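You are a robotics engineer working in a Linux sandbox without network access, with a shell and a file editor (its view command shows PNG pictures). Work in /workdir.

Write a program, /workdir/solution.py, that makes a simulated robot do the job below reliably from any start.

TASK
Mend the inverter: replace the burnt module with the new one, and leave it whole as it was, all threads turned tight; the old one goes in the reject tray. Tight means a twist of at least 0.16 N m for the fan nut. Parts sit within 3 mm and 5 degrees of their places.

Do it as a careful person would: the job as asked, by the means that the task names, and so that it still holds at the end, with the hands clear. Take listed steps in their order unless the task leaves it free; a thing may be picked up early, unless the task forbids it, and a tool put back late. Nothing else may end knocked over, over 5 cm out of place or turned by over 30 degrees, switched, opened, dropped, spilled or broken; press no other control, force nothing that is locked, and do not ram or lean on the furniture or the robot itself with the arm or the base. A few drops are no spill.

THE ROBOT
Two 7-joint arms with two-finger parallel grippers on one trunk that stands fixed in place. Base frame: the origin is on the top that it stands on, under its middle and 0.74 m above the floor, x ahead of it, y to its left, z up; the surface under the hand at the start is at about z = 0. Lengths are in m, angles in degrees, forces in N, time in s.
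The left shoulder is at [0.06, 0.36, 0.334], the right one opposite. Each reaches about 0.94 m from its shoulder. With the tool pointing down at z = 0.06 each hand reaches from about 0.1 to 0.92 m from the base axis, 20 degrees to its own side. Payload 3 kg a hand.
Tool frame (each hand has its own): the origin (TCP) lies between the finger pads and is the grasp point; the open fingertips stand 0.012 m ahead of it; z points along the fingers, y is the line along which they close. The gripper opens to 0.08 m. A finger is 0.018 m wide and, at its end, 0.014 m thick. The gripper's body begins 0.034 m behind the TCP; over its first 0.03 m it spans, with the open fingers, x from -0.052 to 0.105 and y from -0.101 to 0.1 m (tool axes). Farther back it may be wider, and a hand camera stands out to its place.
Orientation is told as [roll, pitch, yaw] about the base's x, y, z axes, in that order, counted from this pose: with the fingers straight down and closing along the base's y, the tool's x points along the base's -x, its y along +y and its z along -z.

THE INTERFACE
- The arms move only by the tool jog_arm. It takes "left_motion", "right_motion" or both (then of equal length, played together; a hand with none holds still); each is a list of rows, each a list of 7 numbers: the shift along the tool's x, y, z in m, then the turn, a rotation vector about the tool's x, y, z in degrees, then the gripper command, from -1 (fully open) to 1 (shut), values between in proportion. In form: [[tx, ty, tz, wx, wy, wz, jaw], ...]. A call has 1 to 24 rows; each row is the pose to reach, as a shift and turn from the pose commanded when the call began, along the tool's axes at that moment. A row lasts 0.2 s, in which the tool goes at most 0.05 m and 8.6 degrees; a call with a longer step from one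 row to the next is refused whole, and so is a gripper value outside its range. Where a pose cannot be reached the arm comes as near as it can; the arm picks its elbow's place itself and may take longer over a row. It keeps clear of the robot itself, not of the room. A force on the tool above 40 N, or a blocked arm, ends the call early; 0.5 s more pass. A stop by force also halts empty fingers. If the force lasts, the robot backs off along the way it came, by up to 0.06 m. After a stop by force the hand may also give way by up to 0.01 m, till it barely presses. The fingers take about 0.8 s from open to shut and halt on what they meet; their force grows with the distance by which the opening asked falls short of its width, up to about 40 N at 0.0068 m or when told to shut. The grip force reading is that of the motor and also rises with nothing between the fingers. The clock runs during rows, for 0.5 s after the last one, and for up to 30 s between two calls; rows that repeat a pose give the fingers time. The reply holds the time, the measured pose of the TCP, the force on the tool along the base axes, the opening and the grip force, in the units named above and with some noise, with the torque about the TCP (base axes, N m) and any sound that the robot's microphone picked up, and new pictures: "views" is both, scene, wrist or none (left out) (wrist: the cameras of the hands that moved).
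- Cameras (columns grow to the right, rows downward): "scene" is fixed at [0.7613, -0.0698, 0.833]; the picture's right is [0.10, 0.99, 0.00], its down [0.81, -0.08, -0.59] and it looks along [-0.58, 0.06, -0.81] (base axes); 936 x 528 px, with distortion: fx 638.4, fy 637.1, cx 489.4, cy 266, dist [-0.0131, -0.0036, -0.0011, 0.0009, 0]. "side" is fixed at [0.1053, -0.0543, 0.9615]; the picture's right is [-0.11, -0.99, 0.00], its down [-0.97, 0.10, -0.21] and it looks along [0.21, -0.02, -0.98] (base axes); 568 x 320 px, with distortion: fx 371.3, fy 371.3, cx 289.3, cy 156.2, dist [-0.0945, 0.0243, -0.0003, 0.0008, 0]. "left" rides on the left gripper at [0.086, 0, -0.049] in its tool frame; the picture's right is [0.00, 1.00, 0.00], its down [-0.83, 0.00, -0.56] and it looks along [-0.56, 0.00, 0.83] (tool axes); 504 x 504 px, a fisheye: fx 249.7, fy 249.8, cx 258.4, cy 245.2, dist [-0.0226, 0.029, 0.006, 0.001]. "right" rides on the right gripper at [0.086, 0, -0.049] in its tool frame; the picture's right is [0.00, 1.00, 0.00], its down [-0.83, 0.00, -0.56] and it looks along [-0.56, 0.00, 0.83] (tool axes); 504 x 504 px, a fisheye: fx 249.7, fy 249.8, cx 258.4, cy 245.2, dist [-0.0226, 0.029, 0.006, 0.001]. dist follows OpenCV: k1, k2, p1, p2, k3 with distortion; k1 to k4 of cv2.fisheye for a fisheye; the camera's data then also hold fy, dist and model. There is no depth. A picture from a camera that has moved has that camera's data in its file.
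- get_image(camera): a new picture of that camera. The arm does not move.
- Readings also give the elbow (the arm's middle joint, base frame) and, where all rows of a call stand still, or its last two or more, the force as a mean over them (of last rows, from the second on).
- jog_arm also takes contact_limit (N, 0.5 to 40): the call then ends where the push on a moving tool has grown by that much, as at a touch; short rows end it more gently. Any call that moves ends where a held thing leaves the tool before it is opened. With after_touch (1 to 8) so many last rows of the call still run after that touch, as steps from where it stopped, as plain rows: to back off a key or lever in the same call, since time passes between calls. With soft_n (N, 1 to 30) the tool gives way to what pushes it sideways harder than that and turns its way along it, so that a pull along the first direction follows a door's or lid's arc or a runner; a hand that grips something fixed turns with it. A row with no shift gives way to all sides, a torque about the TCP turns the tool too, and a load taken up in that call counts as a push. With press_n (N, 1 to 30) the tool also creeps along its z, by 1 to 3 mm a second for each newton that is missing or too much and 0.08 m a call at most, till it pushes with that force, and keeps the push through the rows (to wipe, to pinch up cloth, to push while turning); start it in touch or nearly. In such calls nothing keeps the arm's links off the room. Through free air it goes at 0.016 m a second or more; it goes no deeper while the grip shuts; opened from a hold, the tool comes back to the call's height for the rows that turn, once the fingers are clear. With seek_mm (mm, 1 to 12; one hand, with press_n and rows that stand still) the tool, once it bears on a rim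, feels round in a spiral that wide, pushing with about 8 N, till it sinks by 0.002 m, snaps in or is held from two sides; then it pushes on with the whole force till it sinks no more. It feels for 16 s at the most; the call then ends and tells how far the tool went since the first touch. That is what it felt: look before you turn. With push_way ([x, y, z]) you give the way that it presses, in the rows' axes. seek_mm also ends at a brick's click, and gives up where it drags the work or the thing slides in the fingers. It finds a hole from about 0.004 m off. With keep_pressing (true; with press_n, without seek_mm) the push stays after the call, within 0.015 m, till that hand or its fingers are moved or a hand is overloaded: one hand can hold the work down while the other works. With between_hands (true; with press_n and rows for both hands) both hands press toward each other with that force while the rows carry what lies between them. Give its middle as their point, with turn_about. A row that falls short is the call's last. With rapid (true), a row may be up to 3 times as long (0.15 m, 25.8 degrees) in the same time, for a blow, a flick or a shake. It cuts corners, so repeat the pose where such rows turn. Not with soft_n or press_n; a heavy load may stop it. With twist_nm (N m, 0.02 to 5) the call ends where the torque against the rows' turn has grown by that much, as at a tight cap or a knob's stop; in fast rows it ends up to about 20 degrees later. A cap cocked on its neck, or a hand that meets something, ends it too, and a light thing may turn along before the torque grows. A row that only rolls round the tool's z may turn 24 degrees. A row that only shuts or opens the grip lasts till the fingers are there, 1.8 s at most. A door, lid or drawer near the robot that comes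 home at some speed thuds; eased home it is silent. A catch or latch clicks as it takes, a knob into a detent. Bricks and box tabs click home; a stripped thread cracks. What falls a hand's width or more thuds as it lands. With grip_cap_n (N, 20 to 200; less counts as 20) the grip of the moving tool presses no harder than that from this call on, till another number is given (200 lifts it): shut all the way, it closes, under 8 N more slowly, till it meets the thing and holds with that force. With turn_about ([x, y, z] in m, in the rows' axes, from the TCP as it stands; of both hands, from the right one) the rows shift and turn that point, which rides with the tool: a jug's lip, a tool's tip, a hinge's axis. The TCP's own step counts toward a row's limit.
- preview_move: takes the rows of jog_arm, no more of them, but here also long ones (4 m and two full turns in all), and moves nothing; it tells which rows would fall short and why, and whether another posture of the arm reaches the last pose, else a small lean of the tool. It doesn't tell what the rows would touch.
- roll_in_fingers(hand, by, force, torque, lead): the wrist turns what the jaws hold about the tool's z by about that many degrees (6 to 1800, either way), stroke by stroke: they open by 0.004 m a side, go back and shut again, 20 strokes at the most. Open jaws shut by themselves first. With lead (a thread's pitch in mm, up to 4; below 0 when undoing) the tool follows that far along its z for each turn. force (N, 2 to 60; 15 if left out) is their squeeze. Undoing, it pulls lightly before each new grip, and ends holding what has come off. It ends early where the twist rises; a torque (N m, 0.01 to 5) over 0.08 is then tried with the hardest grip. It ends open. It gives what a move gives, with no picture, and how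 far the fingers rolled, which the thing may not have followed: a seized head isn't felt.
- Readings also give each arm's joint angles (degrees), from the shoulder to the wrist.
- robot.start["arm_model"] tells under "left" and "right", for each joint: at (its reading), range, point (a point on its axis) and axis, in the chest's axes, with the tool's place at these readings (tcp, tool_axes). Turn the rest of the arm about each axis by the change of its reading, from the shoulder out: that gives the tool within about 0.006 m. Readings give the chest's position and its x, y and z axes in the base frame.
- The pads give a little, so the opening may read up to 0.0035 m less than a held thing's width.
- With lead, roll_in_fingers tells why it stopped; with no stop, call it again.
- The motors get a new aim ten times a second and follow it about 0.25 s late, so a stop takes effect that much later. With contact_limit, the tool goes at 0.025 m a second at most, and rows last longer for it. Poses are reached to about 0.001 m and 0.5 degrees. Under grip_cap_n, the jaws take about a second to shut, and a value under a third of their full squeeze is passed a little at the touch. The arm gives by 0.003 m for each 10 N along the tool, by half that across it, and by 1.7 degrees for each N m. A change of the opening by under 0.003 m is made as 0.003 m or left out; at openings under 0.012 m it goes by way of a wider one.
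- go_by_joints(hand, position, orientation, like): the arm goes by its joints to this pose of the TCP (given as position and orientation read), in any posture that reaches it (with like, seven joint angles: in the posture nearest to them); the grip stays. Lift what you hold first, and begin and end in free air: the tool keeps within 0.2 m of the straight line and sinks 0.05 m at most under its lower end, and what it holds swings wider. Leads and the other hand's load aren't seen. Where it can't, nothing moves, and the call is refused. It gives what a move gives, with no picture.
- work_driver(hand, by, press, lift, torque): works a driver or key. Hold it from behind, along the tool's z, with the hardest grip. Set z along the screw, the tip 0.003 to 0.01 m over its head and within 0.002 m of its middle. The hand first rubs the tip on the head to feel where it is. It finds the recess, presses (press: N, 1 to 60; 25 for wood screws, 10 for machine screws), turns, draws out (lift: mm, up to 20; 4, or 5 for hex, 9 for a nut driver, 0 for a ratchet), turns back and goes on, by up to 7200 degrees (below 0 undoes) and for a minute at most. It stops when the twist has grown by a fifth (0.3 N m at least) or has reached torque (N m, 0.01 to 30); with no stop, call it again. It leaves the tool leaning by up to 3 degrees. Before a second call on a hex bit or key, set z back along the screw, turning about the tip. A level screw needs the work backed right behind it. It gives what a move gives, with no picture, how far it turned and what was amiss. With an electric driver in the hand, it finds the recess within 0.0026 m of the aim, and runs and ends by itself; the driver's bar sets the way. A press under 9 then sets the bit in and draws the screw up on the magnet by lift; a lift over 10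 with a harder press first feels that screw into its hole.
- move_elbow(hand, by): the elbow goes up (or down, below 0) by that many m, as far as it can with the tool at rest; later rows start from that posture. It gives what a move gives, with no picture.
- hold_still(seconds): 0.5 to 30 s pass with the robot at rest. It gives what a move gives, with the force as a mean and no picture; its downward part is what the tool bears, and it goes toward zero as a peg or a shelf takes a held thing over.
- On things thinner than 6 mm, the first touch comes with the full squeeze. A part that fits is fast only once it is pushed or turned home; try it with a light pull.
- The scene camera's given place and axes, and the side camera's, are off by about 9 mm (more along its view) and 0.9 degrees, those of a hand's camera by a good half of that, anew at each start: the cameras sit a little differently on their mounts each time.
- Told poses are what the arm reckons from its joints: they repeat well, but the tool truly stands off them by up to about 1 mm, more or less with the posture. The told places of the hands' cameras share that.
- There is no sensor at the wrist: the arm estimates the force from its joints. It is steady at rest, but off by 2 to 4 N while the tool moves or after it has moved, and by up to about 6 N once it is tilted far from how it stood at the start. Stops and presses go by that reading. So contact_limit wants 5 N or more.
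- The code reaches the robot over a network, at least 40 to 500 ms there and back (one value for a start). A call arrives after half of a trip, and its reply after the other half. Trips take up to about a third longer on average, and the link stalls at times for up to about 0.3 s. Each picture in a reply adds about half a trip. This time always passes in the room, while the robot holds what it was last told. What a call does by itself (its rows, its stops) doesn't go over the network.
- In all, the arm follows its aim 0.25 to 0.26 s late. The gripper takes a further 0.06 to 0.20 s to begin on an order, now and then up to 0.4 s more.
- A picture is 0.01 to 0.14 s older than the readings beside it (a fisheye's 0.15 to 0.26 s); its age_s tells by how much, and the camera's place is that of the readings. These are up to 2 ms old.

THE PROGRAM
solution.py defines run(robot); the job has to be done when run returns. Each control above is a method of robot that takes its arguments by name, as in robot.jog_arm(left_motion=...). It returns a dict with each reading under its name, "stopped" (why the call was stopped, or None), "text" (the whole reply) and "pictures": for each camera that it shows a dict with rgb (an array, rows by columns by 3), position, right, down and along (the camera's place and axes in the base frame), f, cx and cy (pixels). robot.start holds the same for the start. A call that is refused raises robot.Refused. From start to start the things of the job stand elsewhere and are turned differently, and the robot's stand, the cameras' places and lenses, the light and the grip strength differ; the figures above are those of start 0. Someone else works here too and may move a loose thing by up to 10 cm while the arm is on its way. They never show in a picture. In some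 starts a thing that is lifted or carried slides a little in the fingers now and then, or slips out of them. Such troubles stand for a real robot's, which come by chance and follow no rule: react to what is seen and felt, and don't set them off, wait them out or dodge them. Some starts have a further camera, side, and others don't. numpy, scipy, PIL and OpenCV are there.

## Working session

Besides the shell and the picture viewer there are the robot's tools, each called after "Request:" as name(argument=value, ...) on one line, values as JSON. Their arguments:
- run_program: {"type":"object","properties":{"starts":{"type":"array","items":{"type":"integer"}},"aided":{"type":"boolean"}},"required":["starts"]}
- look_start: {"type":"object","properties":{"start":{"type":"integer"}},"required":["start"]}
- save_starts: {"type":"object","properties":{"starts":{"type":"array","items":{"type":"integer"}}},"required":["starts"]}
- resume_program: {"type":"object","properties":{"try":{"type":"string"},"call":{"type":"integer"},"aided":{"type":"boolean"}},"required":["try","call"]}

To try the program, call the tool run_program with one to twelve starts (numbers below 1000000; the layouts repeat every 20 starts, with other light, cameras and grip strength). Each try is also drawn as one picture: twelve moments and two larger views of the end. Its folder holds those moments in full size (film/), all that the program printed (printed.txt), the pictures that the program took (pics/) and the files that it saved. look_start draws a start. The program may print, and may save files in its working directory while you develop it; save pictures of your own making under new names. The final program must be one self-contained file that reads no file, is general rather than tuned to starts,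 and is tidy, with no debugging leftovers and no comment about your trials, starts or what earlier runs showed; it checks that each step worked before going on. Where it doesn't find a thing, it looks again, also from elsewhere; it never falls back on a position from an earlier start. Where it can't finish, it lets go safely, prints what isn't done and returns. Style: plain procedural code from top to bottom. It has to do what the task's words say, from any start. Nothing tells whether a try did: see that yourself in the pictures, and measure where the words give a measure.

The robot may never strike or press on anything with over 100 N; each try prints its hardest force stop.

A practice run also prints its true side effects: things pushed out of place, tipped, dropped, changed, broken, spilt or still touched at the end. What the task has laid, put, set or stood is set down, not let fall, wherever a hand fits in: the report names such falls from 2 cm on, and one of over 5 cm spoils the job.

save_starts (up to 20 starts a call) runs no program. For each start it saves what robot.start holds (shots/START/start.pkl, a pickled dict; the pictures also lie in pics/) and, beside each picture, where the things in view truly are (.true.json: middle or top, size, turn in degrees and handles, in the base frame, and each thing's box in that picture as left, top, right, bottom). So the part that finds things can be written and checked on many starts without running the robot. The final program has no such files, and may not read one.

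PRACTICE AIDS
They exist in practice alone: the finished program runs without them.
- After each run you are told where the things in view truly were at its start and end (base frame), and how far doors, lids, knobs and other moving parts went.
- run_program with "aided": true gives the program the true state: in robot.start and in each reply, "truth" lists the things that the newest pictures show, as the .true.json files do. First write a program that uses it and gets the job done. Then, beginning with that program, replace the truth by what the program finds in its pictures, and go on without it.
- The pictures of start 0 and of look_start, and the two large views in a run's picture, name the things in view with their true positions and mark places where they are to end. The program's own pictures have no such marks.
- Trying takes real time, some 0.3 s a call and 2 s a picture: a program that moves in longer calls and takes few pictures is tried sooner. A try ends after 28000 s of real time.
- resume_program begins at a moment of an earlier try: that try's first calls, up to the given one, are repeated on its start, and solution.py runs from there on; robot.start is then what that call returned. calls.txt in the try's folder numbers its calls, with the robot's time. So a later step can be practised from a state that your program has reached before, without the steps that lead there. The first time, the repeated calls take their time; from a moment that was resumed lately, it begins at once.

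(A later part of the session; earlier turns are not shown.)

```bash
cd /workdir; sed -n 1,480p dev/sol.py
```

```text
"""Mend the inverter with the left hand, guided by that hand's camera.

Things are found by fitting edge models to the pictures. A pose is a pair (position, rotation matrix) in the base frame.
"""
from contextlib import suppress
from itertools import product

import cv2
import numpy as np
from scipy.optimize import least_squares
from scipy.spatial.transform import Rotation as Rot

X, Y, Z = np.eye(3)
NIL, LEVEL = np.zeros(3), np.eye(3)
DOWN = np.diag([-1.0, 1.0, -1.0])
SHOULDER = np.array([0.06, 0.36])
CAMERA = np.array([0.086, 0, -0.049])
CARRY = 0.14
LEANS = -28, 48
ASKEW = 25
EMPTY = 0.001
MAT, PAD = 0.008, 0.004
STUD = 0.062
PITCH = 0.0008
STROKE = 280
S = {}


class Trouble(Exception):
    """A step did not go as it should."""


class Missing(Trouble):
    """A thing has been looked for everywhere in vain."""


# Poses and boxes. A block is [centre, half sizes] in its owner's frame; a box is a block placed in the base frame.

def turned(axis, degrees):
    return cv2.Rodrigues(axis * np.radians(degrees))[0]


def angle_of(R):
    return np.degrees(Rot.from_matrix(R).magnitude())


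def yaw_of(R):
    return np.degrees(np.arctan2(R[1, 0] - R[0, 1], R[0, 0] + R[1, 1]))


def tilt_of(R):
    return np.degrees(np.arccos(np.clip(R[2, 2], -1, 1)))


def lean_of(R):
    """How far a frame is tilted about its own y axis."""
    return np.degrees(np.arctan2(-R[2, 0], R[2, 2]))


def compose(a, b):
    return a[0] + a[1] @ b[0], a[1] @ b[1]


def inverse(pose):
    return -pose[1].T @ pose[0], pose[1].T


def raised(pose, height):
    return pose[0] + height * Z, pose[1]


def backed_off(pose, distance):
    return compose(pose, (-distance * Z, LEVEL))


def rotated(pose, R):
    return pose[0], pose[1] @ R


def apart(a, b):
    """How far two poses differ, as the shift of a point 0.05 m from the origin."""
    return np.linalg.norm(a[0] - b[0]) + 0.05 * np.radians(angle_of(a[1] @ b[1].T))


def block(x, y, half_x, half_y, z0, z1):
    return np.array([x, y, (z0 + z1) / 2, half_x, half_y, (z1 - z0) / 2])


def placed(blocks, pose):
    return [(pose[0] + pose[1] @ b[:3], pose[1], b[3:]) for b in blocks]


def lowest(boxes):
    return min(centre[2] - np.abs(R[2]) @ half for centre, R, half in boxes)


def finger_blocks(opening):
    joints = (0.0075, 0.0105, 0.0085, -0.008, 0.014), (0.014, 0.012, 0.012, -0.02, -0.004), (0.018, 0.014, 0.016, -0.036, -0.016)
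    return [block(0, side * (opening / 2 + y), *rest) for side in (-1, 1) for y, *rest in joints]


def hand_blocks(opening):
    return finger_blocks(opening) + [block(0, 0, 0.024, 0.102, -0.05, -0.034), block(0, 0, 0.033, 0.104, -0.11, -0.044),
                                     block(0.027, 0, 0.08, 0.024, -0.11, -0.044), block(0, 0, 0.05, 0.05, -0.3, -0.1)]


def gaps(first, second):
    """For each of the second boxes, a lower bound of its distance from the first ones; below zero they may touch."""
    (ca, Ra, ha), (cb, Rb, hb) = (map(np.array, zip(*boxes)) for boxes in (first, second))
    between, overlap = ca[:, None] - cb, np.abs(Ra.transpose(0, 2, 1)[:, None] @ Rb)
    along_a = np.abs(between @ Ra) - ha[:, None] - np.einsum('abij,bj->abi', overlap, hb)
    along_b = np.abs(np.einsum('abk,bkj->abj', between, Rb)) - hb - np.einsum('abij,ai->abj', overlap, ha)
    return np.maximum(along_a, along_b).max(2).min(0)


def gap(first, second):
    return gaps(first, second).min()


# Edge models. Each row is a point on an edge: its place, the edge's direction, and three vectors that tell when it shows
# (the first must face the camera, the second face away, the third point up). Last comes the change of colour towards the
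# edge's left, in red, green, blue and a fourth channel that is high for anything bright or vivid.

def edge(point, along, colour, face=Z, away=NIL, lit=NIL):
    return np.r_[point, along, face, away, lit, colour]


def line(a, b, colour, spacing, *when):
    a, b = np.array(a, float), np.array(b, float)
    length = np.linalg.norm(b - a)
    count = max(1, round(length / spacing))
    return [edge(a + (b - a) * (0.08 + 0.84 * (k + 0.5) / count), (b - a) / length, colour, *when) for k in range(count)]


def frame(x, y, z, half_x, half_y, colour, spacing):
    corners = [(x + i * half_x, y + j * half_y, z) for i, j in ((-1, -1), (1, -1), (1, 1), (-1, 1))]
    return np.vstack([line(corners[k - 1], corners[k], colour, spacing) for k in range(4)])


def label(side, colour):
    """The label on one of a module's long sides, which does not show at a grazing angle."""
    corners = [(side * 0.018, side * y, z) for y, z in ((-0.0225, -0.004), (0.0225, -0.004), (0.0225, 0.0083), (-0.0225, 0.0083))]
    return np.vstack([line(corners[k - 1], corners[k], colour, 0.006, side * X - 0.4 * Z, -side * X - 0.4 * Z) for k in range(4)])


def spokes(count):
    return [turned(Z, 360 * (k + 0.5) / count) @ X for k in range(count)]


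def ring(x, y, z, radius, colour, count, face=Z):
    return [edge([x, y, z] + radius * out, np.cross(face, out), colour, face, NIL, face) for out in spokes(count)]


def drum(radius, z0, z1, colour, count):
    """A cylinder from any side: its silhouette, and the rim of its nearer end, where the side that is more lit is brighter."""
    rows = []
    for out, (near, far, end) in product(spokes(count), ((z1, z0, Z), (z0, z1, -Z))):
        rim, along = radius * out + near * Z, np.cross(end, out)
        rows += [edge(rim, along, colour, end, out), edge(rim, -along, colour, out, end),
                 edge(rim, along, colour, end, -out, end - out), edge(rim, -along, colour, end, -out, out - end)]
        rows += line(radius * out + far * Z, rim, colour, 0.003, *(turned(end, side * 180 / count) @ out for side in (-1, 1)))
    return rows


def outline(body, colour, spacing):
    centre, half, sides = body[:3], body[3:], (X, Y, Z, -X, -Y, -Z)
    return np.vstack([line(centre + half * (f + g - np.cross(f, g)), centre + half * (f + g + np.cross(f, g)), colour, spacing, f, g)
                      for f in sides for g in sides if f @ g == 0])


BRIGHT, BLACK, GREY, CHIP = np.array([[0.58, 0.58, 0.58, 0], [0, 0, 0, -0.7], [0.8, 0, -0.6, 0], [0, -1, 0, 0]])
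YELLOW, GREEN, BLUE = np.array([[0.6, 0.35, -0.72, 0], [-0.75, 0.15, -0.64, 0], [-0.55, -0.3, 0.78, 0]])
COPPER, RUST, RED = np.array([[0.82, -0.15, -0.55, 0], [0.7, -0.2, -0.4, 0.35], [0.6, -0.5, -0.62, 0]])
FINS = [side * (0.0078 + 0.00542 * k) for side in (-1, 1) for k in range(4)]
CHIPS = (-0.04, 0.07, 0.0042, 0.0071), (-0.042, -0.068, 0.0052, 0.0052), (0.048, 0.02, 0.0032, 0.0062)
PLATE, FAN = block(0, 0, 0.025, 0.074, -0.009, -0.006), block(0, 0, 0.025, 0.025, -0.006, 0.009)
CASE, TUB = block(0, 0, 0.018, 0.025, -0.01, 0.009), block(0, 0, 0.0647, 0.054, -0.015, 0.015)

ANY_WAY = np.arange(0, 180, 15), np.arange(-90, 91, 22.5), np.arange(-180, 180, 22.5)
LENGTHWISE = np.arange(-44, 45, 4), np.arange(-30, 31, 10), np.arange(-180, 180, 15)

# period: the turn after which a thing looks the same; rest: its origin's height over what it lies on; lean: how well its
# tilt is known; grasp: the height of the TCP over its origin; spans: its size between the fingers, for each turn of the hand
# by which it can be taken; falls: the yaws, pitches and rolls at which it may come to lie; strays: how far from where it fell.
CHASSIS = {'period': 360, 'rest': -MAT, 'lean': 0.3, 'strays': 0,
           'edges': np.vstack([frame(0.018, 0, 0.0214, 0.0799, 0.0998, GREY, 0.009), frame(0.018, 0, 0.022, 0.075, 0.095, GREEN, 0.009)]
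                              + [frame(x, y, 0.0226, a, b, CHIP, 0.005) for x, y, a, b in CHIPS]
                              + [ring(0.072, y, 0.0517, 0.00985, BRIGHT, 16) for y in (-0.068, -0.038, -0.008)]),
           'blocks': [block(0.018, 0, 0.08, 0.1, 0.008, 0.021), block(0.072, -0.038, 0.012, 0.042, 0.02, 0.0515),
                      block(0.072, 0.06, 0.009, 0.025, 0.02, 0.057), block(0.072, 0.06, 0.02, 0.017, 0.02, 0.048),
                      block(-0.051, 0, 0.006, 0.04, 0.02, 0.034), block(0, 0, 0.021, 0.028, 0.02, 0.031)]
           + [block(0, y, 0.0025, 0.0025, 0.02, 0.085) for y in (-STUD, STUD)]}
TRAY = {'period': 180, 'rest': 0.015, 'lean': 1, 'strays': 0, 'edges': outline(TUB, RED, 0.008),
        'blocks': [block(x, 0, 0.003, 0.054, -0.015, 0.015) for x in (-0.0617, 0.0617)]
        + [block(0, y, 0.0647, 0.003, -0.015, 0.015) for y in (-0.051, 0.051)]}
MODULE = {'period': 180, 'rest': 0.01, 'lean': 10, 'grasp': 0.014, 'spans': {-90: 0.036, 0: 0.05}, 'falls': ANY_WAY, 'strays': 1,
          'blocks': [CASE],
          'edges': np.vstack([outline(CASE, BLACK, 0.0045), frame(0, 0, 0.0097, 0.0142, 0.0212, COPPER, 0.0045),
                              label(-1, -BLACK), label(1, -BLACK)])}
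BURNT = {**MODULE, 'edges': np.vstack([outline(CASE, BLACK, 0.0045), frame(0, 0, 0.0097, 0.0142, 0.0212, RUST, 0.0045)])}
SINK = {'period': 180, 'rest': 0.015, 'lean': 2, 'grasp': 0.012, 'spans': {-90: 0.05}, 'falls': LENGTHWISE, 'strays': 0.13,
        'edges': np.vstack([frame(x, 0, 0.015, 0.001, 0.074, BRIGHT, 0.018) for x in FINS]
                           + [ring(0, y, -0.009, 0.0032, -BRIGHT, 12) for y in (-STUD, STUD)]
                           + [line((s * 0.007, s * 0.074, -0.009), (-s * 0.007, s * 0.074, -0.009), BRIGHT, 0.0033) for s in (-1, 1)]),
        'blocks': [block(x, 0, 0.001, 0.074, -0.015, 0.0148) for x in FINS] + [block(0, 0, 0.025, 0.074, -0.015, -0.009)]}
BRACKET = {'period': 180, 'rest': 0.009, 'lean': 2, 'grasp': 0.0085, 'spans': {-90: 0.05, 0: 0.05}, 'falls': LENGTHWISE, 'strays': 0.13,
           'edges': np.vstack([outline(PLATE, BLUE, 0.007), outline(FAN, BLACK, 0.007), ring(0, 0, 0.0082, 0.00815, BRIGHT, 16)]
                              + [ring(0, y, -0.0075 + 0.0015 * side, 0.003, -BLUE, 12, side * Z) for y in (-STUD, STUD) for side in (-1, 1)]
                              + [ring(0, 0, -0.009, 0.0206, -BLUE, 24, -Z)]),
           'blocks': [PLATE, block(0, 0, 0.025, 0.025, -0.006, 0.008)]}
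NUT = {'period': 1, 'rest': 0.007, 'lean': 1, 'grasp': 0.0075, 'spans': {-90: 0.0225},
       'falls': (range(0, 360, 20), range(0, 181, 15), [0]), 'strays': 1,
       'edges': np.vstack([drum(0.0118, -0.003, 0.007, YELLOW, 24), ring(0, 0, -0.007, 0.0057, BRIGHT, 12, -Z)]
                          + [edge(0.0057 * out - 0.007 * Z, np.cross(Z, out), BRIGHT, out, NIL, out) for out in spokes(24)]
                          + [ring(0, 0, 0.007 * side, 0.0026, -YELLOW, 8, side * Z) for side in (-1, 1)]),
       'blocks': [block(0, 0, a, b, -0.003, 0.007) for a, b in ((0.0083, 0.0083), (0.011, 0.0044), (0.0044, 0.011))]
       + [block(0, 0, 0.004, 0.004, -0.007, -0.003)]}
MODELS = {'chassis': CHASSIS, 'reject tray': TRAY, 'new module': MODULE, 'burnt module': BURNT, 'heat sink': SINK,
          'fan bracket': BRACKET, 'left nut': NUT, 'right nut': NUT}
SEATS = {'new module': 0.035 * Z, 'burnt module': 0.035 * Z, 'heat sink': 0.06 * Z, 'fan bracket': 0.084 * Z,
         'left nut': 0.085 * Z + STUD * Y, 'right nut': 0.085 * Z - STUD * Y}
NUTS = 'left nut', 'right nut'
BENCH, LEAFLET = block(0.3, 0, 1, 1, -0.1, 0), block(0.1, 0, 0.1, 1, -0.1, 0.285)
TRUNK = block(0, 0, 0.047, 0.047, 0, 0.07), block(0.04, 0, 0.039, 0.033, 0.06, 0.1), block(0, 0, 0.022, 0.022, 0, 0.5)


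# Fitting the models to a picture

def camera(shot):
    """The camera's place and axes, corrected for how it sits on its mount."""
    return shot['eye'] + S['mount'][:3] @ shot['axes'], Rot.from_rotvec(S['mount'][3:]).as_matrix() @ shot['axes']


def project(shot, points):
    eye, axes = camera(shot)
    q = (points - eye) @ axes.T
    r = np.maximum(np.hypot(q[..., 0], q[..., 1]), 1e-9)
    angle = np.arctan2(r, q[..., 2])
    return shot['centre'] + shot['focal'] * q[..., :2] * (angle * np.polyval(shot['bend'], angle * angle) / r)[..., None]


def sample(image, uv):
    uv = uv.astype(np.float32)
    return cv2.remap(image, uv[..., 0], uv[..., 1], cv2.INTER_LINEAR)


def in_view(shot, uv):
    """Which pixels lie inside the fisheye's circle and clear of the gripper's body."""
    d = uv - shot['centre']
    return (np.hypot(d[..., 0], d[..., 1]) < 268) & (uv[..., 1] < 424 - 0.00085 * d[..., 0] ** 2) & (uv.min(-1) > 6) & (uv[..., 0] < 497)


def hidden(eye, points, boxes):
    centre, axes, half = map(np.array, zip(*boxes))
    origin, rays = np.einsum('bk,bki->bi', eye - centre, axes)[:, None], (points - eye) @ axes + 1e-12
    near, far = (-half[:, None] - origin) / rays, (half[:, None] - origin) / rays
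    enter, leave = np.minimum(near, far).max(2), np.maximum(near, far).min(2)
    length = np.linalg.norm(points - eye, axis=1)
    return ((np.minimum(leave, 1 - 0.0012 / length) - np.maximum(enter, 0)) * length > 0.0002).any(0)


def showing(edges, R, sight):
    face, away, lit = (edges[:, k:k + 3] @ R.T for k in (6, 9, 12))
    return ((face * sight).sum(1) > 1e-6) & ((away * sight).sum(1) < 1e-6) & (lit[:, 2] >= 0.4 * np.linalg.norm(lit, axis=1))


def match(shot, edges, pose, boxes, reach):
    """For the visible edge points: their places, their pixels per metre across the edge, and the pixels to the picture's edge."""
    eye = camera(shot)[0]
    points, along = pose[0] + edges[:, :3] @ pose[1].T, edges[:, 3:6] @ pose[1].T
    uv = project(shot, points)
    seen = showing(edges, pose[1], eye - points) & in_view(shot, uv)
    seen[seen] = ~hidden(eye, points[seen], boxes + shot['fingers'])
    if not seen.any():
        return np.zeros((0, 3)), np.zeros((0, 3)), np.zeros(0)
    points, uv = points[seen], uv[seen]
    tangent = project(shot, points + 0.0003 * along[seen]) - uv
    tangent /= np.maximum(np.linalg.norm(tangent, axis=1, keepdims=True), 1e-9)
    normal = np.c_[tangent[:, 1], -tangent[:, 0]]
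    across = np.arange(-reach - 1, reach + 1.01, 0.5)
    profile = sum(sample(shot['image'], (uv + k * tangent)[:, None] + across[:, None] * normal[:, None]) for k in (-1, 0, 1)) / 3
    step = np.einsum('nsc,nc->ns', profile[:, 2:] - profile[:, :-2], edges[seen, 15:])
    a, b, c, across = step[:, :-2], step[:, 1:-1], step[:, 2:], across[2:-2]
    score = np.where((b >= a) & (b > c) & (b > 4), np.sqrt(np.abs(b)) * np.exp(-0.7 * (across / reach) ** 2), 0)
    best = np.arange(len(points)), score.argmax(1)
    offset = across[best[1]] + 0.25 * (a - c)[best] / np.minimum((a - 2 * b + c)[best], -1e-6)
    slope = np.stack([((project(shot, points + 1e-5 * axis) - uv) * normal).sum(1) / 1e-5 for axis in (X, Y, Z)], 1)
    return points, slope, np.where(score[best] > 0, offset, 1e3)


def fit(shots, model, pose, spread, others, slack=0.003):
    """Refine a pose that is known to within spread (m and degrees).

    Give it with the share of edge points that agree with the pictures, and by how many they outnumber the rest.
    """
    spread, moved = np.r_[spread[:3], np.radians(spread[3:])], np.zeros(6)
    widest = max(4, slack * shots[0]['focal'][0] / np.linalg.norm(pose[0] - shots[0]['eye']))
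    for reach in np.round(np.r_[np.geomspace(widest, 2, 5), 2]):
        boxes = placed(model['blocks'], pose) + others
        points, slope, offset = map(np.concatenate, zip(*(match(shot, model['edges'], pose, boxes, reach) for shot in shots)))
        J, x = np.c_[slope @ pose[1], np.cross(points - pose[0], slope) @ pose[1]], np.zeros(6)
        for _ in range(4):
            weighted = J.T * (offset < 99) / (1 + ((offset - J @ x) / (reach / 4)) ** 2)
            x = np.linalg.solve(weighted @ J + np.diag(spread ** -2), weighted @ offset - moved / spread ** 2)
        moved += x
        pose = compose(pose, (x[:3], Rot.from_rotvec(x[3:]).as_matrix()))
    agreeing = np.sum(np.abs(offset - J @ x) < 0.9)
    return pose, agreeing / max(len(offset), 24 + 8 * len(shots)), 3 * agreeing - len(offset)


def best_of(fits):
    return max(fits, key=lambda found: found[1], default=(None, 0))[:2]


def top_view(shot, corner, size, z, pitch):
    """The picture as a map of the plane at height z, and where that map is valid."""
    x, y = np.meshgrid(corner[0] + pitch * np.arange(size), corner[1] + pitch * np.arange(size), indexing='ij')
    uv = project(shot, np.stack([x, y, np.full_like(x, z)], -1))
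    return sample(shot['image'], uv), in_view(shot, uv)


def edge_maps(view, colour):
    """For 16 directions, how clearly (0 to 6) the colour changes that way near each 2 mm cell of a top view, row after row."""
    gx, gy = np.gradient(cv2.GaussianBlur(view[0] @ np.float32(colour), (0, 0), 0.7))
    steep = np.hypot(gx, gy) + 1e-6
    strength = 6.9 * view[1] * steep / (steep + 3)
    agreement = (np.clip(5 * (gx * np.cos(a) + gy * np.sin(a)) / steep - 4, 0, 1) for a in np.arange(16) * np.pi / 8)
    return [cv2.dilate((strength * a).astype(np.uint8), np.ones((3, 3)))[::2, ::2].flatten() for a in agreement]


def template(model, kinds, R, sight, count):
    """How much of a thing shows along a line of sight, and some of these edge points.

    Each is a kind of colour, a direction, a 4 mm level and a 2 mm cell.
    """
    shown = np.flatnonzero(showing(model['edges'], R, sight))
    shown = shown[~hidden(sight, model['edges'][shown, :3] @ R.T, placed(model['blocks'], (NIL, R)))]
    amount = np.minimum(model['edges'][shown, 6:9] @ R.T @ sight / np.linalg.norm(sight), 0.6).sum()
    shown = np.resize(np.random.default_rng(0).permutation(shown), count)
    points, along, colours = model['edges'][shown, :3] @ R.T, model['edges'][shown, 3:6] @ R.T, model['edges'][shown, 15:]
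    along -= along[:, 2:] * sight / sight[2]
    sectors = np.round(np.arctan2(along[:, 0], -along[:, 1]) * 8 / np.pi + 8 * (colours.sum(1) < 0)) % 16
    return amount, np.round(np.c_[kinds[shown], sectors, points[:, 2] / 0.004, points[:, :2] / 0.002]).astype(int)


def candidates(shots, model, centre, radius, count, fallen=None):
    """The poses around centre that match the pictures best: level ones, or for a thing fallen from a pose, any at or above centre."""
    edges = model['edges']
    colours, kinds = np.unique(edges[:, 15:] * np.sign(edges[:, 15:].sum(1, keepdims=True)), axis=0, return_inverse=True)
    extent = np.linalg.norm(edges[:, :3], axis=1).max()
    pad, n, heights, votes = int(extent / 0.002) + 2, int(radius / 0.001), 26 if fallen else 1, 120 // len(shots)
    angles = model['falls'] if fallen else (np.arange(0, model['period'], np.degrees(0.003 / extent)), [0], [0])
    heading = np.degrees(np.arctan2(-fallen[1][0, 1], fallen[1][1, 1])) if fallen else 0
    turns = [turned(Z, heading + yaw) @ turned(X, pitch) @ turned(Y, roll) for yaw, pitch, roll in product(*angles)]
    side, views = n + 2 * pad, []
    for shot in shots:
        sight = shot['eye'] - centre if fallen else 100 * Z
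        amounts, cells = map(np.array, zip(*(template(model, kinds.ravel(), R, sight, votes) for R in turns)))
        floor, used = cells[..., 2].min(), np.unique(cells[..., [0, 2]].reshape(-1, 2), axis=0)
        stack = np.zeros((len(colours), 16, cells[..., 2].max() - floor + heights, side * side), np.uint8)
        for kind, level in {(kind, level + k) for kind, level in used for k in range(heights)}:
            if -0.004 < centre[2] + 0.004 * level < 0.13:
                view = top_view(shot, centre[:2] - radius - 0.002 * pad, 2 * side, centre[2] + 0.004 * level, 0.001)
                stack[kind, :, level - floor] = edge_maps(view, colours[kind])
        views.append((np.float32(np.sqrt(amounts)), cells + [0, 0, -floor, pad, pad], stack))
    best, chosen, found = np.full((heights, n, n), -np.inf, np.float32), np.zeros((heights, n, n), int), []
    for number in range(len(turns)):
        score = 0
        for weights, cells, stack in views:
            total = np.zeros((heights, n * side), np.min_scalar_type(6 * votes))
            for kind, sector, level, i, j in cells[number].tolist():
                total += stack[kind, sector, level:level + heights, i * side + j:(i + n) * side + j]
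            score += weights[number] * (total.reshape(heights, n, side)[..., :n] - np.float32(votes))
        chosen[score > best] = number
        best = np.maximum(best, score)
    for _ in range(count):
        k, i, j = np.unravel_index(best.argmax(), best.shape)
        found.append((centre + [0.002 * i - radius, 0.002 * j - radius, 0.004 * k], turns[chosen[k, i, j]]))
        best[max(0, k - 2):k + 3, max(0, i - 2):i + 3, max(0, j - 2):j + 3] = -np.inf
    return found


# Moving the arm

def ask(control, **arguments):
    try:
        return getattr(S['robot'], control)(**arguments)
    except S['robot'].Refused as refusal:
        raise Trouble(str(refusal)) from None


def hand(side='left'):
    reading = S['reading']
    return np.array(reading[side + '_position']), Rot.from_euler('xyz', reading[side + '_orientation'], degrees=True).as_matrix() @ DOWN


def width():
    return S['reading']['left_gripper_width']


def bearing(point):
    return np.degrees(np.arctan2(point[1] - SHOULDER[1], point[0] - SHOULDER[0]))


def middle_yaw(point):
    """The hand's yaw over this point that has the wrist in the middle of its range."""
    return bearing(point) - 45


def wrist_turn(pose):
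    return (yaw_of(pose[1] @ DOWN) - middle_yaw(pose[0]) + 180) % 360 - 180


def way(start, goal, step, turn=7.5):
    """Poses from start to goal that keep the wrist within its range and the hand away from the shoulder."""
    ends = start, goal
    yaws = np.array([middle_yaw(end[0]) + wrist_turn(end) for end in ends])
    leans = np.array([Rot.from_matrix(turned(Z, -yaw) @ end[1] @ DOWN).as_rotvec(degrees=True) for yaw, end in zip(yaws, ends)])
    nearest = min(0.33, *(np.linalg.norm(end[0][:2] - SHOULDER) for end in ends))
    count = int(max(np.linalg.norm(goal[0] - start[0]) / step, np.hypot(yaws[1] - yaws[0], np.linalg.norm(leans[1] - leans[0])) / turn)) + 1
    poses = []
    for share in np.arange(1, count + 1) / count:
        weights = np.array([1 - share, share])
        point = weights @ [start[0], goal[0]]
        point[:2] = SHOULDER + (point[:2] - SHOULDER) * max(1, nearest / np.linalg.norm(point[:2] - SHOULDER))
        poses.append((point, turned(Z, weights @ yaws) @ turned(weights @ leans, 1) @ DOWN))
    return poses


def rows_to(poses, opening):
    rows, turn = [], NIL
    for pose in poses:
        shift, R = compose(inverse(hand()), pose)
        before, turn = turn, Rot.from_matrix(R).as_rotvec(degrees=True)
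        if np.linalg.norm(turn - before) > 180:
            turn *= 1 - 360 / np.linalg.norm(turn)
        rows.append(np.r_[shift, turn, 1 - opening / 0.04].tolist())
    return rows


def jog(rows, **options):
    """Play rows of the left hand; tell whether they ran to their end without a touch."""
    start, name = hand(), S['held']
    S['reading'] = ask('jog_arm', left_motion=rows, **options)
    stopped = S['reading']['stopped']
    if name and (width() < EMPTY or 'left the tool' in str(stopped)):
        # The hand goes on for about two rows after a thing has left it.
        gone = hand()[0] - start[0]
        since = gone * min(1, 2 * np.linalg.norm(rows[0][:3]) / (np.linalg.norm(gone) + 1e-6))
        S['at'][name], S['held'] = compose((-since, LEVEL), where(name)), None
        raise Trouble(f'the {name} has slipped out of the fingers')
    if stopped and 'as was asked' not in stopped:
        raise Trouble(stopped)
    return not stopped


def nudge(depth=0.0, roll=0.0, **options):
    """Go along the fingers and roll about them, from the commanded pose."""
    count = int(abs(roll) / 23.5) + 1
    return jog([[0, 0, float(depth), 0, 0, roll * (k + 1) / count, 1 - S['opening'] / 0.04] for k in range(count)], **options)


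def set_fingers(opening, **options):
    S['opening'] = float(np.clip(opening, 0, 0.08))
    nudge(**options)


def move(goal, step=0.035, slack=0.008, **options):
    poses = way(hand(), goal, step) + [goal]
    for first in range(0, len(poses), 24):
        if not jog(rows_to(poses[first:first + 24], S['opening']), **options):
            return False
    if apart(hand(), goal) > slack:
        raise Trouble('the hand fell short of its goal')
    return True


def settle(goal):
    for _ in range(3):
        if apart(hand(), goal) > 0.0006:
```

```bash
cd /workdir; sed -n 480,900p dev/sol.py
```

```text
        if apart(hand(), goal) > 0.0006:
            move(goal, 0.004)


def glide(goal, force=10, step=0.005):
    """Move slowly where nothing should be in the way."""
    if not move(goal, step, contact_limit=force):
        raise Trouble('the hand met something on its way')


def feel_down(goal):
    """Creep to the goal until something bears the hand; give the height that is left."""
    move(goal, 0.002, contact_limit=6)
    return hand()[0][2] - goal[0][2]


def above(pose, height=CARRY):
    """The hand's pose raised to this height, or higher if it or its load hangs low."""
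    load = placed(MODELS[S['held']]['blocks'], compose(pose, S['grip'])) if S['held'] else []
    return raised(pose, max(0, height - pose[0][2], CARRY - 0.03 - lowest(placed(hand_blocks(width()), pose) + load)))


def rise(height=CARRY):
    if apart(hand(), above(hand(), height)) > 0.003:
        move(above(hand(), height), 0.02, 0.03)


def travel(goal):
    if apart(hand(), above(goal)) > 0.003:
        rise()
        move(above(goal))


def straighten():
    """Go up, and bring the arm back to its plain posture if its elbow has wandered."""
    rise()
    if abs(S['reading']['left_joint angles'][2]) > 35:
        point = np.maximum(hand()[0], [0.3, -0.2, 0.18])
        move((point, turned(Z, yaw_of(hand()[1] @ DOWN)) @ DOWN), slack=0.03)
        with suppress(Trouble):
            S['reading'] = ask('go_by_joints', hand='left', position=point.tolist(), orientation=S['reading']['left_orientation'],
                               like=[float(q) for q in (-bearing(point), 10, 0, 145, 0, 25, wrist_turn(hand()) - 45)])


def cramped(pose):
    """By how much the wrist would be too near to the shoulder for the elbow to fold."""
    return max(0, 0.305 - np.linalg.norm(backed_off(pose, 0.21)[0][:2] - SHOULDER))


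def reachable(goal):
    poses = way(hand(), above(goal), 0.08, 20) + [goal]
    return abs(wrist_turn(goal)) < 152 and 'every row is in reach' in ask('preview_move', left_motion=rows_to(poses[-24:], 0.06))['text']


def clear_the_view():
    """Lift both hands, then take the right one out of the way."""
    for side, goals in (('left', [above(hand(), 0.36)[0]]), ('right', [above(hand('right'), 0.4)[0], np.array([0.3, -0.62, 0.4])])):
        for goal in goals:
            shift = hand(side)[1].T @ (goal - hand(side)[0])
            count = int(np.linalg.norm(shift) / 0.04) + 1
            rows = [np.r_[shift * (k + 1) / count, 0, 0, 0, -1].tolist() for k in range(count)]
            S['reading'] = ask('jog_arm', **{side + '_motion': rows})
            if np.linalg.norm(goal - hand(side)[0]) > 0.03:
                raise Trouble(f'the {side} hand could not move clear')


# Keeping track of the things

def look():
    picture = ask('get_image', camera='left')['pictures']['left']
    rgb = cv2.GaussianBlur(picture['rgb'].astype(np.float32), (0, 0), 0.7)
    return {'image': np.dstack([rgb, rgb.max(2) + 1.5 * np.ptp(rgb, axis=2)]), 'eye': hand()[0] + hand()[1] @ CAMERA,
            'axes': Rot.from_matrix([picture['right'], picture['down'], picture['along']]).as_matrix(),
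            'focal': np.array([picture['f'], picture['fy']]), 'centre': np.array([picture['cx'], picture['cy']]),
            'bend': np.r_[picture['dist'][::-1], 1], 'fingers': placed(finger_blocks(width()), hand())}


def look_from(viewpoint):
    travel(viewpoint)
    return look()


def seat(name):
    return compose(S['at']['chassis'], (SEATS[name], LEVEL))


def where(name):
    return compose(hand(), S['grip']) if name == S['held'] else S['at'].get(name)


def boxes_of(name):
    return placed(MODELS[name]['blocks'], where(name))


def boxes_except(*names):
    return [box for name in S['at'] if name not in names and name not in S['lost'] for box in boxes_of(name)]


def obstacles(name):
    return boxes_except(name) + S['fixed']


def facing(pose, model, R):
    """Of the poses in which the thing looks the same, the one turned most like R."""
    return rotated(pose, turned(Z, model['period'] * round(yaw_of(pose[1].T @ R) / model['period'])))


def levelled(pose, z):
    return np.r_[pose[0][:2], z], turned(Z, yaw_of(pose[1]))


def plausible(name, pose):
    """Whether a pose is on the bench, and for a part, does not cut into another part or the tray."""
    others = boxes_except(name, 'chassis') if name in SEATS else []
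    return pose[0][0] < S['far'] and not (others and gap(placed(MODELS[name]['blocks'], pose), others) < -0.007)


def see(name, shot, radius):
    """Look for a thing within radius of where it was last, and note where it is; tell whether it was seen."""
    def best_from(starts):
        fits = (fit([shot], model, start, spread, others) for start in starts)
        return best_of(found for found in fits if plausible(name, found[0]))

    model, last = MODELS[name], S['at'].get(name)
    lying = model['rest'] + MAT
    spread = np.array([0.005, 0.005, 0.001 if model is CHASSIS else 0.003, model['lean'], model['lean'], 5])
    others = boxes_except(name, *S['fitted']) if model is CHASSIS else boxes_except(name)
    if model is CHASSIS:
        model = {**model, 'blocks': assembled(S['fitted'])['blocks']}
    centre = np.array([0.3, -0.05, lying]) if last is None else last[0] if radius < 0.02 else np.r_[last[0][:2], lying]
    starts = [] if last is None else [last if tilt_of(last[1]) > 3 else levelled(last, 0 if name == 'chassis' else last[0][2])]
    pose, quality = best_from(starts)
    if (radius > 0.2 or tilt_of(last[1]) < ASKEW) and not (name == 'chassis' and quality > 0.83):
        pose, quality = best_of([(pose, quality), best_from(candidates([shot], MODELS[name], centre, radius, 2 + int(radius / 0.05)))])
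    if 0 < quality < 0.8 and model['lean'] > 5:
        pose, quality = best_from(rotated(pose, turned(axis, 16)) for axis in (NIL, X, Y, -X, -Y))
    if quality < 0.5 or quality < 0.68 and (last is None or apart(facing(pose, model, last[1]), last) > 0.006):
        return False
    S['at'][name] = pose if last is None else facing(pose, model, last[1])
    S['lost'].discard(name)
    if name == 'chassis':
        S['at'].update({part: seat(part) for part in S['fitted']})
    return True


def examine(name, place):
    """Look at a place from three sides; give the pose in which a part would lie near it, and how well the pictures bear that out."""
    def best_from(starts, least=0.35):
        fits = (fit(shots, model, start, np.array([0.005, 0.005, 0.005, 15, 15, 15]), others, 0.006) for start in starts)
        return best_of((pose, support / len(shots)) for pose, quality, support in fits if quality > least and plausible(name, pose))

    model, others = MODELS[name], boxes_except(name)
    point = np.clip(place[:2], [0.2, -0.28], [S['far'] - 0.11, 0.3])
    point = np.r_[SHOULDER + (point - SHOULDER) * max(1, 0.34 / np.linalg.norm(point - SHOULDER)), 0.16]
    straighten()
    viewpoints = [(point, turned(Z, middle_yaw(point) + turn) @ DOWN) for turn in (-120, 0, 120)]
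    shots = [look_from(viewpoint) for viewpoint in viewpoints[::1 if wrist_turn(hand()) < 0 else -1] if reachable(viewpoint)]
    if len(shots) < 2:
        return None, 0
    likely = [S['at'].get(name, seat(name)), seat(name)]
    likely += [levelled(likely[0], z) for z in np.arange(0.014, 0.1, 0.008)]
    likely += candidates(shots, model, np.r_[place[:2], MAT + model['rest']], 0.07, 3)
    pose, support = best_from(likely, 0.78)
    if pose is None:
        S['patience'] -= 1
        starts = candidates(shots, model, np.r_[place[:2], 0.007], 0.07, 40, likely[0])
        starts = [start for start in starts if gap([(start[0], LEVEL, NIL)], others) > -0.002][:12]
        pose, support = best_from(likely + starts + [rotated(start, turned(X, 180)) for start in starts])
    hops = [(NIL, turned(axis, angle)) for axis in (X, Y) for angle in (-35, -16, 16, 35)]
    hops += [(shift * axis, LEVEL) for axis in (X, Y) for shift in (-0.012, -0.005, 0.005, 0.012)]
    hops += [(-0.015 * Z, turned(X, 180))] * (model is BRACKET)
    for _ in range(2 if pose else 0):
        pose, support = best_of([(pose, support), best_from(compose(pose, hop) for hop in hops)])
    if likely[0][1][2, 2] < 0.9:
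        # A black part's faces are hard to tell apart, so the way it is known to have been put down counts for more.
        known, backing = best_from(likely[:1])
        if 1.2 * backing > support:
            return known, backing
    return pose, support


def overviews():
    return [(np.array([x, y, z]), turned(Z, yaw) @ turned(Y, 30) @ DOWN) for x, y, z, yaw in
            ((0.36, 0, 0.33, 0), (0.33, -0.17, 0.3, -30), (0.4, 0.12, 0.33, 0), (0.3, -0.05, 0.28, -90))]


def search(name):
    """Look for a thing from other places; tell whether it was found.

    A part is sought in any attitude, outwards from where it was last. As the search goes on a weaker likeness will do, but only
    once in each place. A large thing also shows in a view of the whole bench.
    """
    strays, last = MODELS[name]['strays'], S['at'].get(name, where('chassis'))[0][:2]
    steps = sorted((0.12 * np.array(step) for step in product(range(-7, 8), repeat=2)), key=np.linalg.norm)
    places = [last + step for step in steps if np.linalg.norm(step) < strays]
    best, backing = None, 0
    for count, place in enumerate(place for place in places if 0 < place[0] < S['far'] + 0.03 and abs(place[1]) < 0.48):
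        if count and S['patience'] <= 0:
            break
        pose, support = examine(name, place)
        if 20 < support < 50 and np.linalg.norm(pose[0][:2] - place) > 0.05:
            pose, support = examine(name, pose[0])
        if support > backing and (support > 42 or all(np.linalg.norm(pose[0] - point) > 0.01 for point in S['doubted'])):
            best, backing = pose, support
        if backing > max(24, 42 - 6 * count):
            S['doubted'].append(best[0])
            S['at'][name], S['examined'] = best, name
            S['lost'].discard(name)
            return True
    return strays < 1 and any(see(name, look_from(viewpoint), 0.4) for viewpoint in overviews())


def find(name, shot=None):
    """Bring a thing's place up to date, from elsewhere if need be; tell by how much it or the hand had to move."""
    before, stood = S['at'].get(name), hand()
    shot = shot or look()
    if name in S['fitted']:
        find('chassis', shot)
        if not (name == 'burnt module' or apart(hand(), stood) > 0.001 or see(name, shot, 0.008)):
            raise Trouble(f'the {name} is not seen on the chassis')
    elif name in S['lost'] or name != S['examined'] and not any(see(name, shot, r) for r in ([0.016, 0.14] if before else [0.4])):
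        if not search(name):
            raise Missing(f'the {name} is nowhere to be seen')
    return apart(before or where(name), where(name)) + apart(hand(), stood)


def see_in_hand(shot):
    """Measure how the held thing sits in the fingers; tell whether it was seen."""
    name = S['held']
    model, last = MODELS[name], where(name)
    slides = [(shift * axis, LEVEL) for axis in (Y, Z) for shift in (-0.003, 0.003)] + [(NIL, turned(X, a)) for a in (-7, 0, 7)]
    spread = np.array([0.003, 0.003, 0.003, 4, 2, 2])
    pose, quality = best_of(fit([shot], model, compose(last, slide), spread, boxes_except(name)) for slide in slides)
    if quality < 0.42:
        return False
    point, R = compose(inverse(hand()), pose)
    if model is NUT and angle_of(R @ S['grip'][1].T) < 7 and np.hypot(*point[:2]) < 0.003:
        # A small thing's distance is poorly seen, so take it to be where the line of sight meets the hand's axis.
        point, R = Z * (CAMERA + (point - CAMERA) * CAMERA[0] / (CAMERA[0] - point[0])), S['grip'][1]
    S['grip'] = point, R
    return True


def assembled(names):
    """One model for the chassis and these parts in their seats."""
    parts = [(CHASSIS, NIL)] + [(MODELS[name], SEATS[name]) for name in sorted(names)]
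    return {'edges': np.vstack([model['edges'] + np.r_[offset, np.zeros(16)] for model, offset in parts if model is not SINK]),
            'blocks': [b + np.r_[offset, NIL] for model, offset in parts for b in model['blocks']]}


def inverter_in(shot, centre, radius):
    """The whole inverter's pose as a camera sees it that may sit off its place, or None."""
    starts = [start for z in (-0.012, 0, 0.012) for start in candidates([shot], CHASSIS, np.r_[centre[:2], z], radius, 2)]
    whole = assembled(['heat sink', 'fan bracket', *NUTS])
    pose, quality = best_of(fit([shot], whole, start, np.array([0.01, 0.01, 0.01, 2, 2, 5]), [], 0.009) for start in starts)
    return pose if quality > 0.6 else None


def calibrate(pose):
    """Work out how the camera sits on its mount from three views of the inverter, which is near this pose."""
    marks = np.array([[x, y, z] for x in (-0.06, 0.06) for y in (-0.06, 0.06) for z in (0.02, 0.09)])
    views = []
    for yaw in (30, -210, -90):
        shot = look_from((np.r_[pose[0][:2], 0.17], turned(Z, yaw) @ DOWN))
        pose = inverter_in(shot, pose[0], 0.04)
        if pose is None:
            raise Trouble('the inverter is not seen well enough')
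        views.append((shot, (pose[0] + marks @ pose[1].T - shot['eye']) @ shot['axes'].T))

    def errors(x):
        S['mount'] = x[:6]
        expected = np.r_[x[6:8], 0] + marks @ turned(Z, x[8]).T
        return np.concatenate([(camera(shot)[0] + seen @ camera(shot)[1] - expected).ravel() for shot, seen in views] + [0.03 * x[3:6]])

    x = least_squares(errors, np.r_[np.zeros(6), pose[0][:2], yaw_of(pose[1])]).x
    if np.abs(errors(x)).max() > 0.002:
        raise Trouble('the views of the inverter do not agree')
    S['at']['chassis'] = np.r_[x[6:8], 0], turned(Z, x[8])


def map_the_floor(shot):
    """Note the heights of bench, blue mat and pink pad in 5 mm cells, and what the hand is to keep off, the leaflet included."""
    view, valid = top_view(shot, (0, -0.5), 200, MAT, 0.005)
    red, green, blue, _ = cv2.split(view + 1)
    bluish, reddish = (valid & (ratio > 1.25 * np.median(ratio[valid])) for ratio in (blue / red, red / green))
    _, labels, stats, _ = cv2.connectedComponentsWithStats(np.uint8(bluish))
    if len(stats) < 2 or stats[1:, cv2.CC_STAT_AREA].max() < 2000:
        raise Trouble('the mat is not seen')
    mat = np.uint8(labels == 1 + stats[1:, cv2.CC_STAT_AREA].argmax())
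    near, far = 0.005 * np.flatnonzero(mat.sum(1) > 20)[[0, -1]]
    S['far'] = far + 0.035
    S['fixed'] = (placed([BENCH, *TRUNK, block((near + far) / 2, 0, (far - near) / 2, 1, -0.1, MAT)], (NIL, LEVEL))
                  + placed([LEAFLET], (S['far'] * X, turned(Y, 20))))
    S['floor'] = cv2.fillConvexPoly(mat, cv2.convexHull(cv2.findNonZero(mat)), 1) * (MAT + PAD * reddish)


def survey():
    clear_the_view()
    S['opening'], S['mount'] = 0.08, np.zeros(6)
    for viewpoint in overviews():
        shot = look_from(viewpoint)
        pose = inverter_in(shot, np.array([0.3, 0]), 0.25)
        if pose:
            break
    else:
        raise Missing('the inverter is nowhere to be seen')
    calibrate(pose)
    map_the_floor(shot)
    find('chassis')
    S['home'] = where('chassis')[0]
    find('reject tray', shot)
    find('new module', shot)
    for name in ('heat sink', 'fan bracket', *NUTS):
        free_spot(name)


# Picking up and setting down. A grasp is the hand's pose in the thing's frame.

def grasp_on(model, turn=-90, lean=0):
    """Left as it is, the square grasp across the thing's width by which parts are fitted."""
    return compose((NIL, turned(Z, turn) @ turned(Y, lean)), (model['grasp'] * Z, DOWN))


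def edgewise(grasp):
    """Whether the fingers close across the thing's thickness."""
    return abs(grasp[1][2, 1]) > 0.7


def faces(model, y):
    """The heights of a thing's underside and top, this far along it."""
    heights = [b[2] + side * b[5] for b in model['blocks'] if abs(y - b[1]) < b[4] for side in (-1, 1)]
    return min(heights, default=0), max(heights, default=0)


def span(model, grasp):
    """The thing's size between the fingers."""
    if edgewise(grasp):
        return np.ptp(faces(model, grasp[0][1]))
    return model['spans'].get(0 if abs(grasp[1][1, 1]) > 0.9 else -90, model['spans'][-90])


def opening_for(model, grasp):
    return span(model, grasp) + (0.012 if model is NUT else 0.026 if edgewise(grasp) else 0.016)


def stance(grasp):
    """The attitude nearest to upright in which a thing that is held so can be put down; from its edge it topples onto its base."""
    if edgewise(grasp):
        return turned(Y, 57 * np.sign(grasp[1][0, 2]))
    lean = lean_of(grasp[1] @ DOWN)
    return turned(grasp[1] @ Y, np.clip(lean, *LEANS) - lean)


def holds(model, pose):
    """Frames on a thing that lies so, with y across the fingers; a long thing that has rolled over can be taken by its upper edge."""
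    side = np.sign(pose[1][2, 0])
    for turn in model['spans']:
        yield NIL, turned(Z, turn)
    for y in (0, 0.04, -0.04, 0.058, -0.058) if model['falls'] is LENGTHWISE else ():
        yield np.array([side * (0.017 - model['grasp']), y, np.mean(faces(model, y))]), turned(Y, 90 * side) @ turned(Z, -90)


def ways_to_take(model, pose):
    """Grasps on a thing that lies so, each with a cost and the roll that the closing fingers are to take out of the thing."""
    for number, hold in enumerate(holds(model, pose)):
        R = pose[1] @ hold[1]
        pitch, roll = lean_of(R), np.degrees(np.arcsin(R[2, 1]))
        leans = [lean for lean in (pitch, 0, -15, 15, 30, *LEANS) if LEANS[0] <= lean <= LEANS[1] and abs(roll) < 60]
        for lean, height, relief in product(leans, (0, 0.003, 0.006), (0, np.clip(roll, -20, 20))[:1 + (abs(roll) > 10)]):
            point, attitude = compose(hold, grasp_on(model, 0, lean - pitch))
            grasp = point + height * pose[1][2], attitude
            if gap(placed(hand_blocks(opening_for(model, grasp)), grasp), placed(model['blocks'], (NIL, LEVEL))) > -0.001:
                awkward = 0.008 * (number > 0 or lean != pitch) + 0.0001 * (abs(lean) + abs(relief)) + 4 * height + 0.2 * abs(hold[0][1])
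                sideways = np.cross(attitude @ Y, pose[1][2])
                left = 0.03 if edgewise(grasp) else 0.002 * tilt_of(stance(grasp))
                yield awkward + left, grasp, turned(sideways / np.linalg.norm(sideways), -relief)


def choose_grasp(name):
    """The grasp on a loose thing that rights it best and leaves the most room, with the hand's pose before it closes; or None."""
    model, around, options = MODELS[name], obstacles(name), []
    up = where(name)[1][2]
    spin = np.degrees(np.arctan2(-up[0], up[1])) if model is NUT and up[2] < 0.98 else 0
    for flip in range(0, 360, max(model['period'], 30)):
        pose = rotated(where(name), turned(Z, spin + flip))
        for cost, grasp, relief in ways_to_take(model, pose):
            approach = compose((NIL, relief), grasp)
            goal, blocks = compose(pose, approach), hand_blocks(opening_for(model, grasp))
            room = gaps(placed(blocks, goal) + placed(blocks, backed_off(goal, 0.03)), around)
            if room.min() > -0.003:
                cost += 250 * np.sum(np.clip(0.007 - room, 0, None) ** 2) + 1.5 * cramped(goal)
                cost += 0.00001 * abs(wrist_turn(goal)) + 0.002 * (flip > 0)
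                options.append((cost + sum(0.015 for tried in S['tried'] if apart(tried, goal) < 0.005), pose, grasp, approach))
    for _, pose, grasp, approach in sorted(options, key=lambda option: option[0])[:80]:
        if reachable(compose(pose, approach)):
            S['at'][name] = pose
            return grasp, approach
    return None


def reach_for(name, yaw=None):
    """Bring the open fingers round a thing, looking at it on the way, and close them; give the grasp."""
    def goal(distance):
        point, R = where(name)
        if name in NUTS and name in S['fitted']:
            # Turning a nut draws the loose chassis towards the hand's axis, so let that be towards where it stood.
            point = point + np.clip((S['home'] - where('chassis')[0]) * [0.5, 0.5, 0], -0.0007, 0.0007)
        return backed_off(compose(levelled((point, R), point[2]) if tilt_of(R) < 3 else (point, R), approach), distance)

    model, S['handled'] = MODELS[name], {name}
    if name in S['lost']:
        find(name)
    for tries in range(5):
        straighten()
        if name in S['fitted']:
            grasp = approach = grasp_on(model, -90 if yaw is None else yaw - yaw_of(where(name)[1]))
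        elif choice := choose_grasp(name):
            grasp, approach = choice
        else:
            raise Trouble(f'there is no room to take the {name}')
        S['opening'] = opening_for(model, grasp)
```

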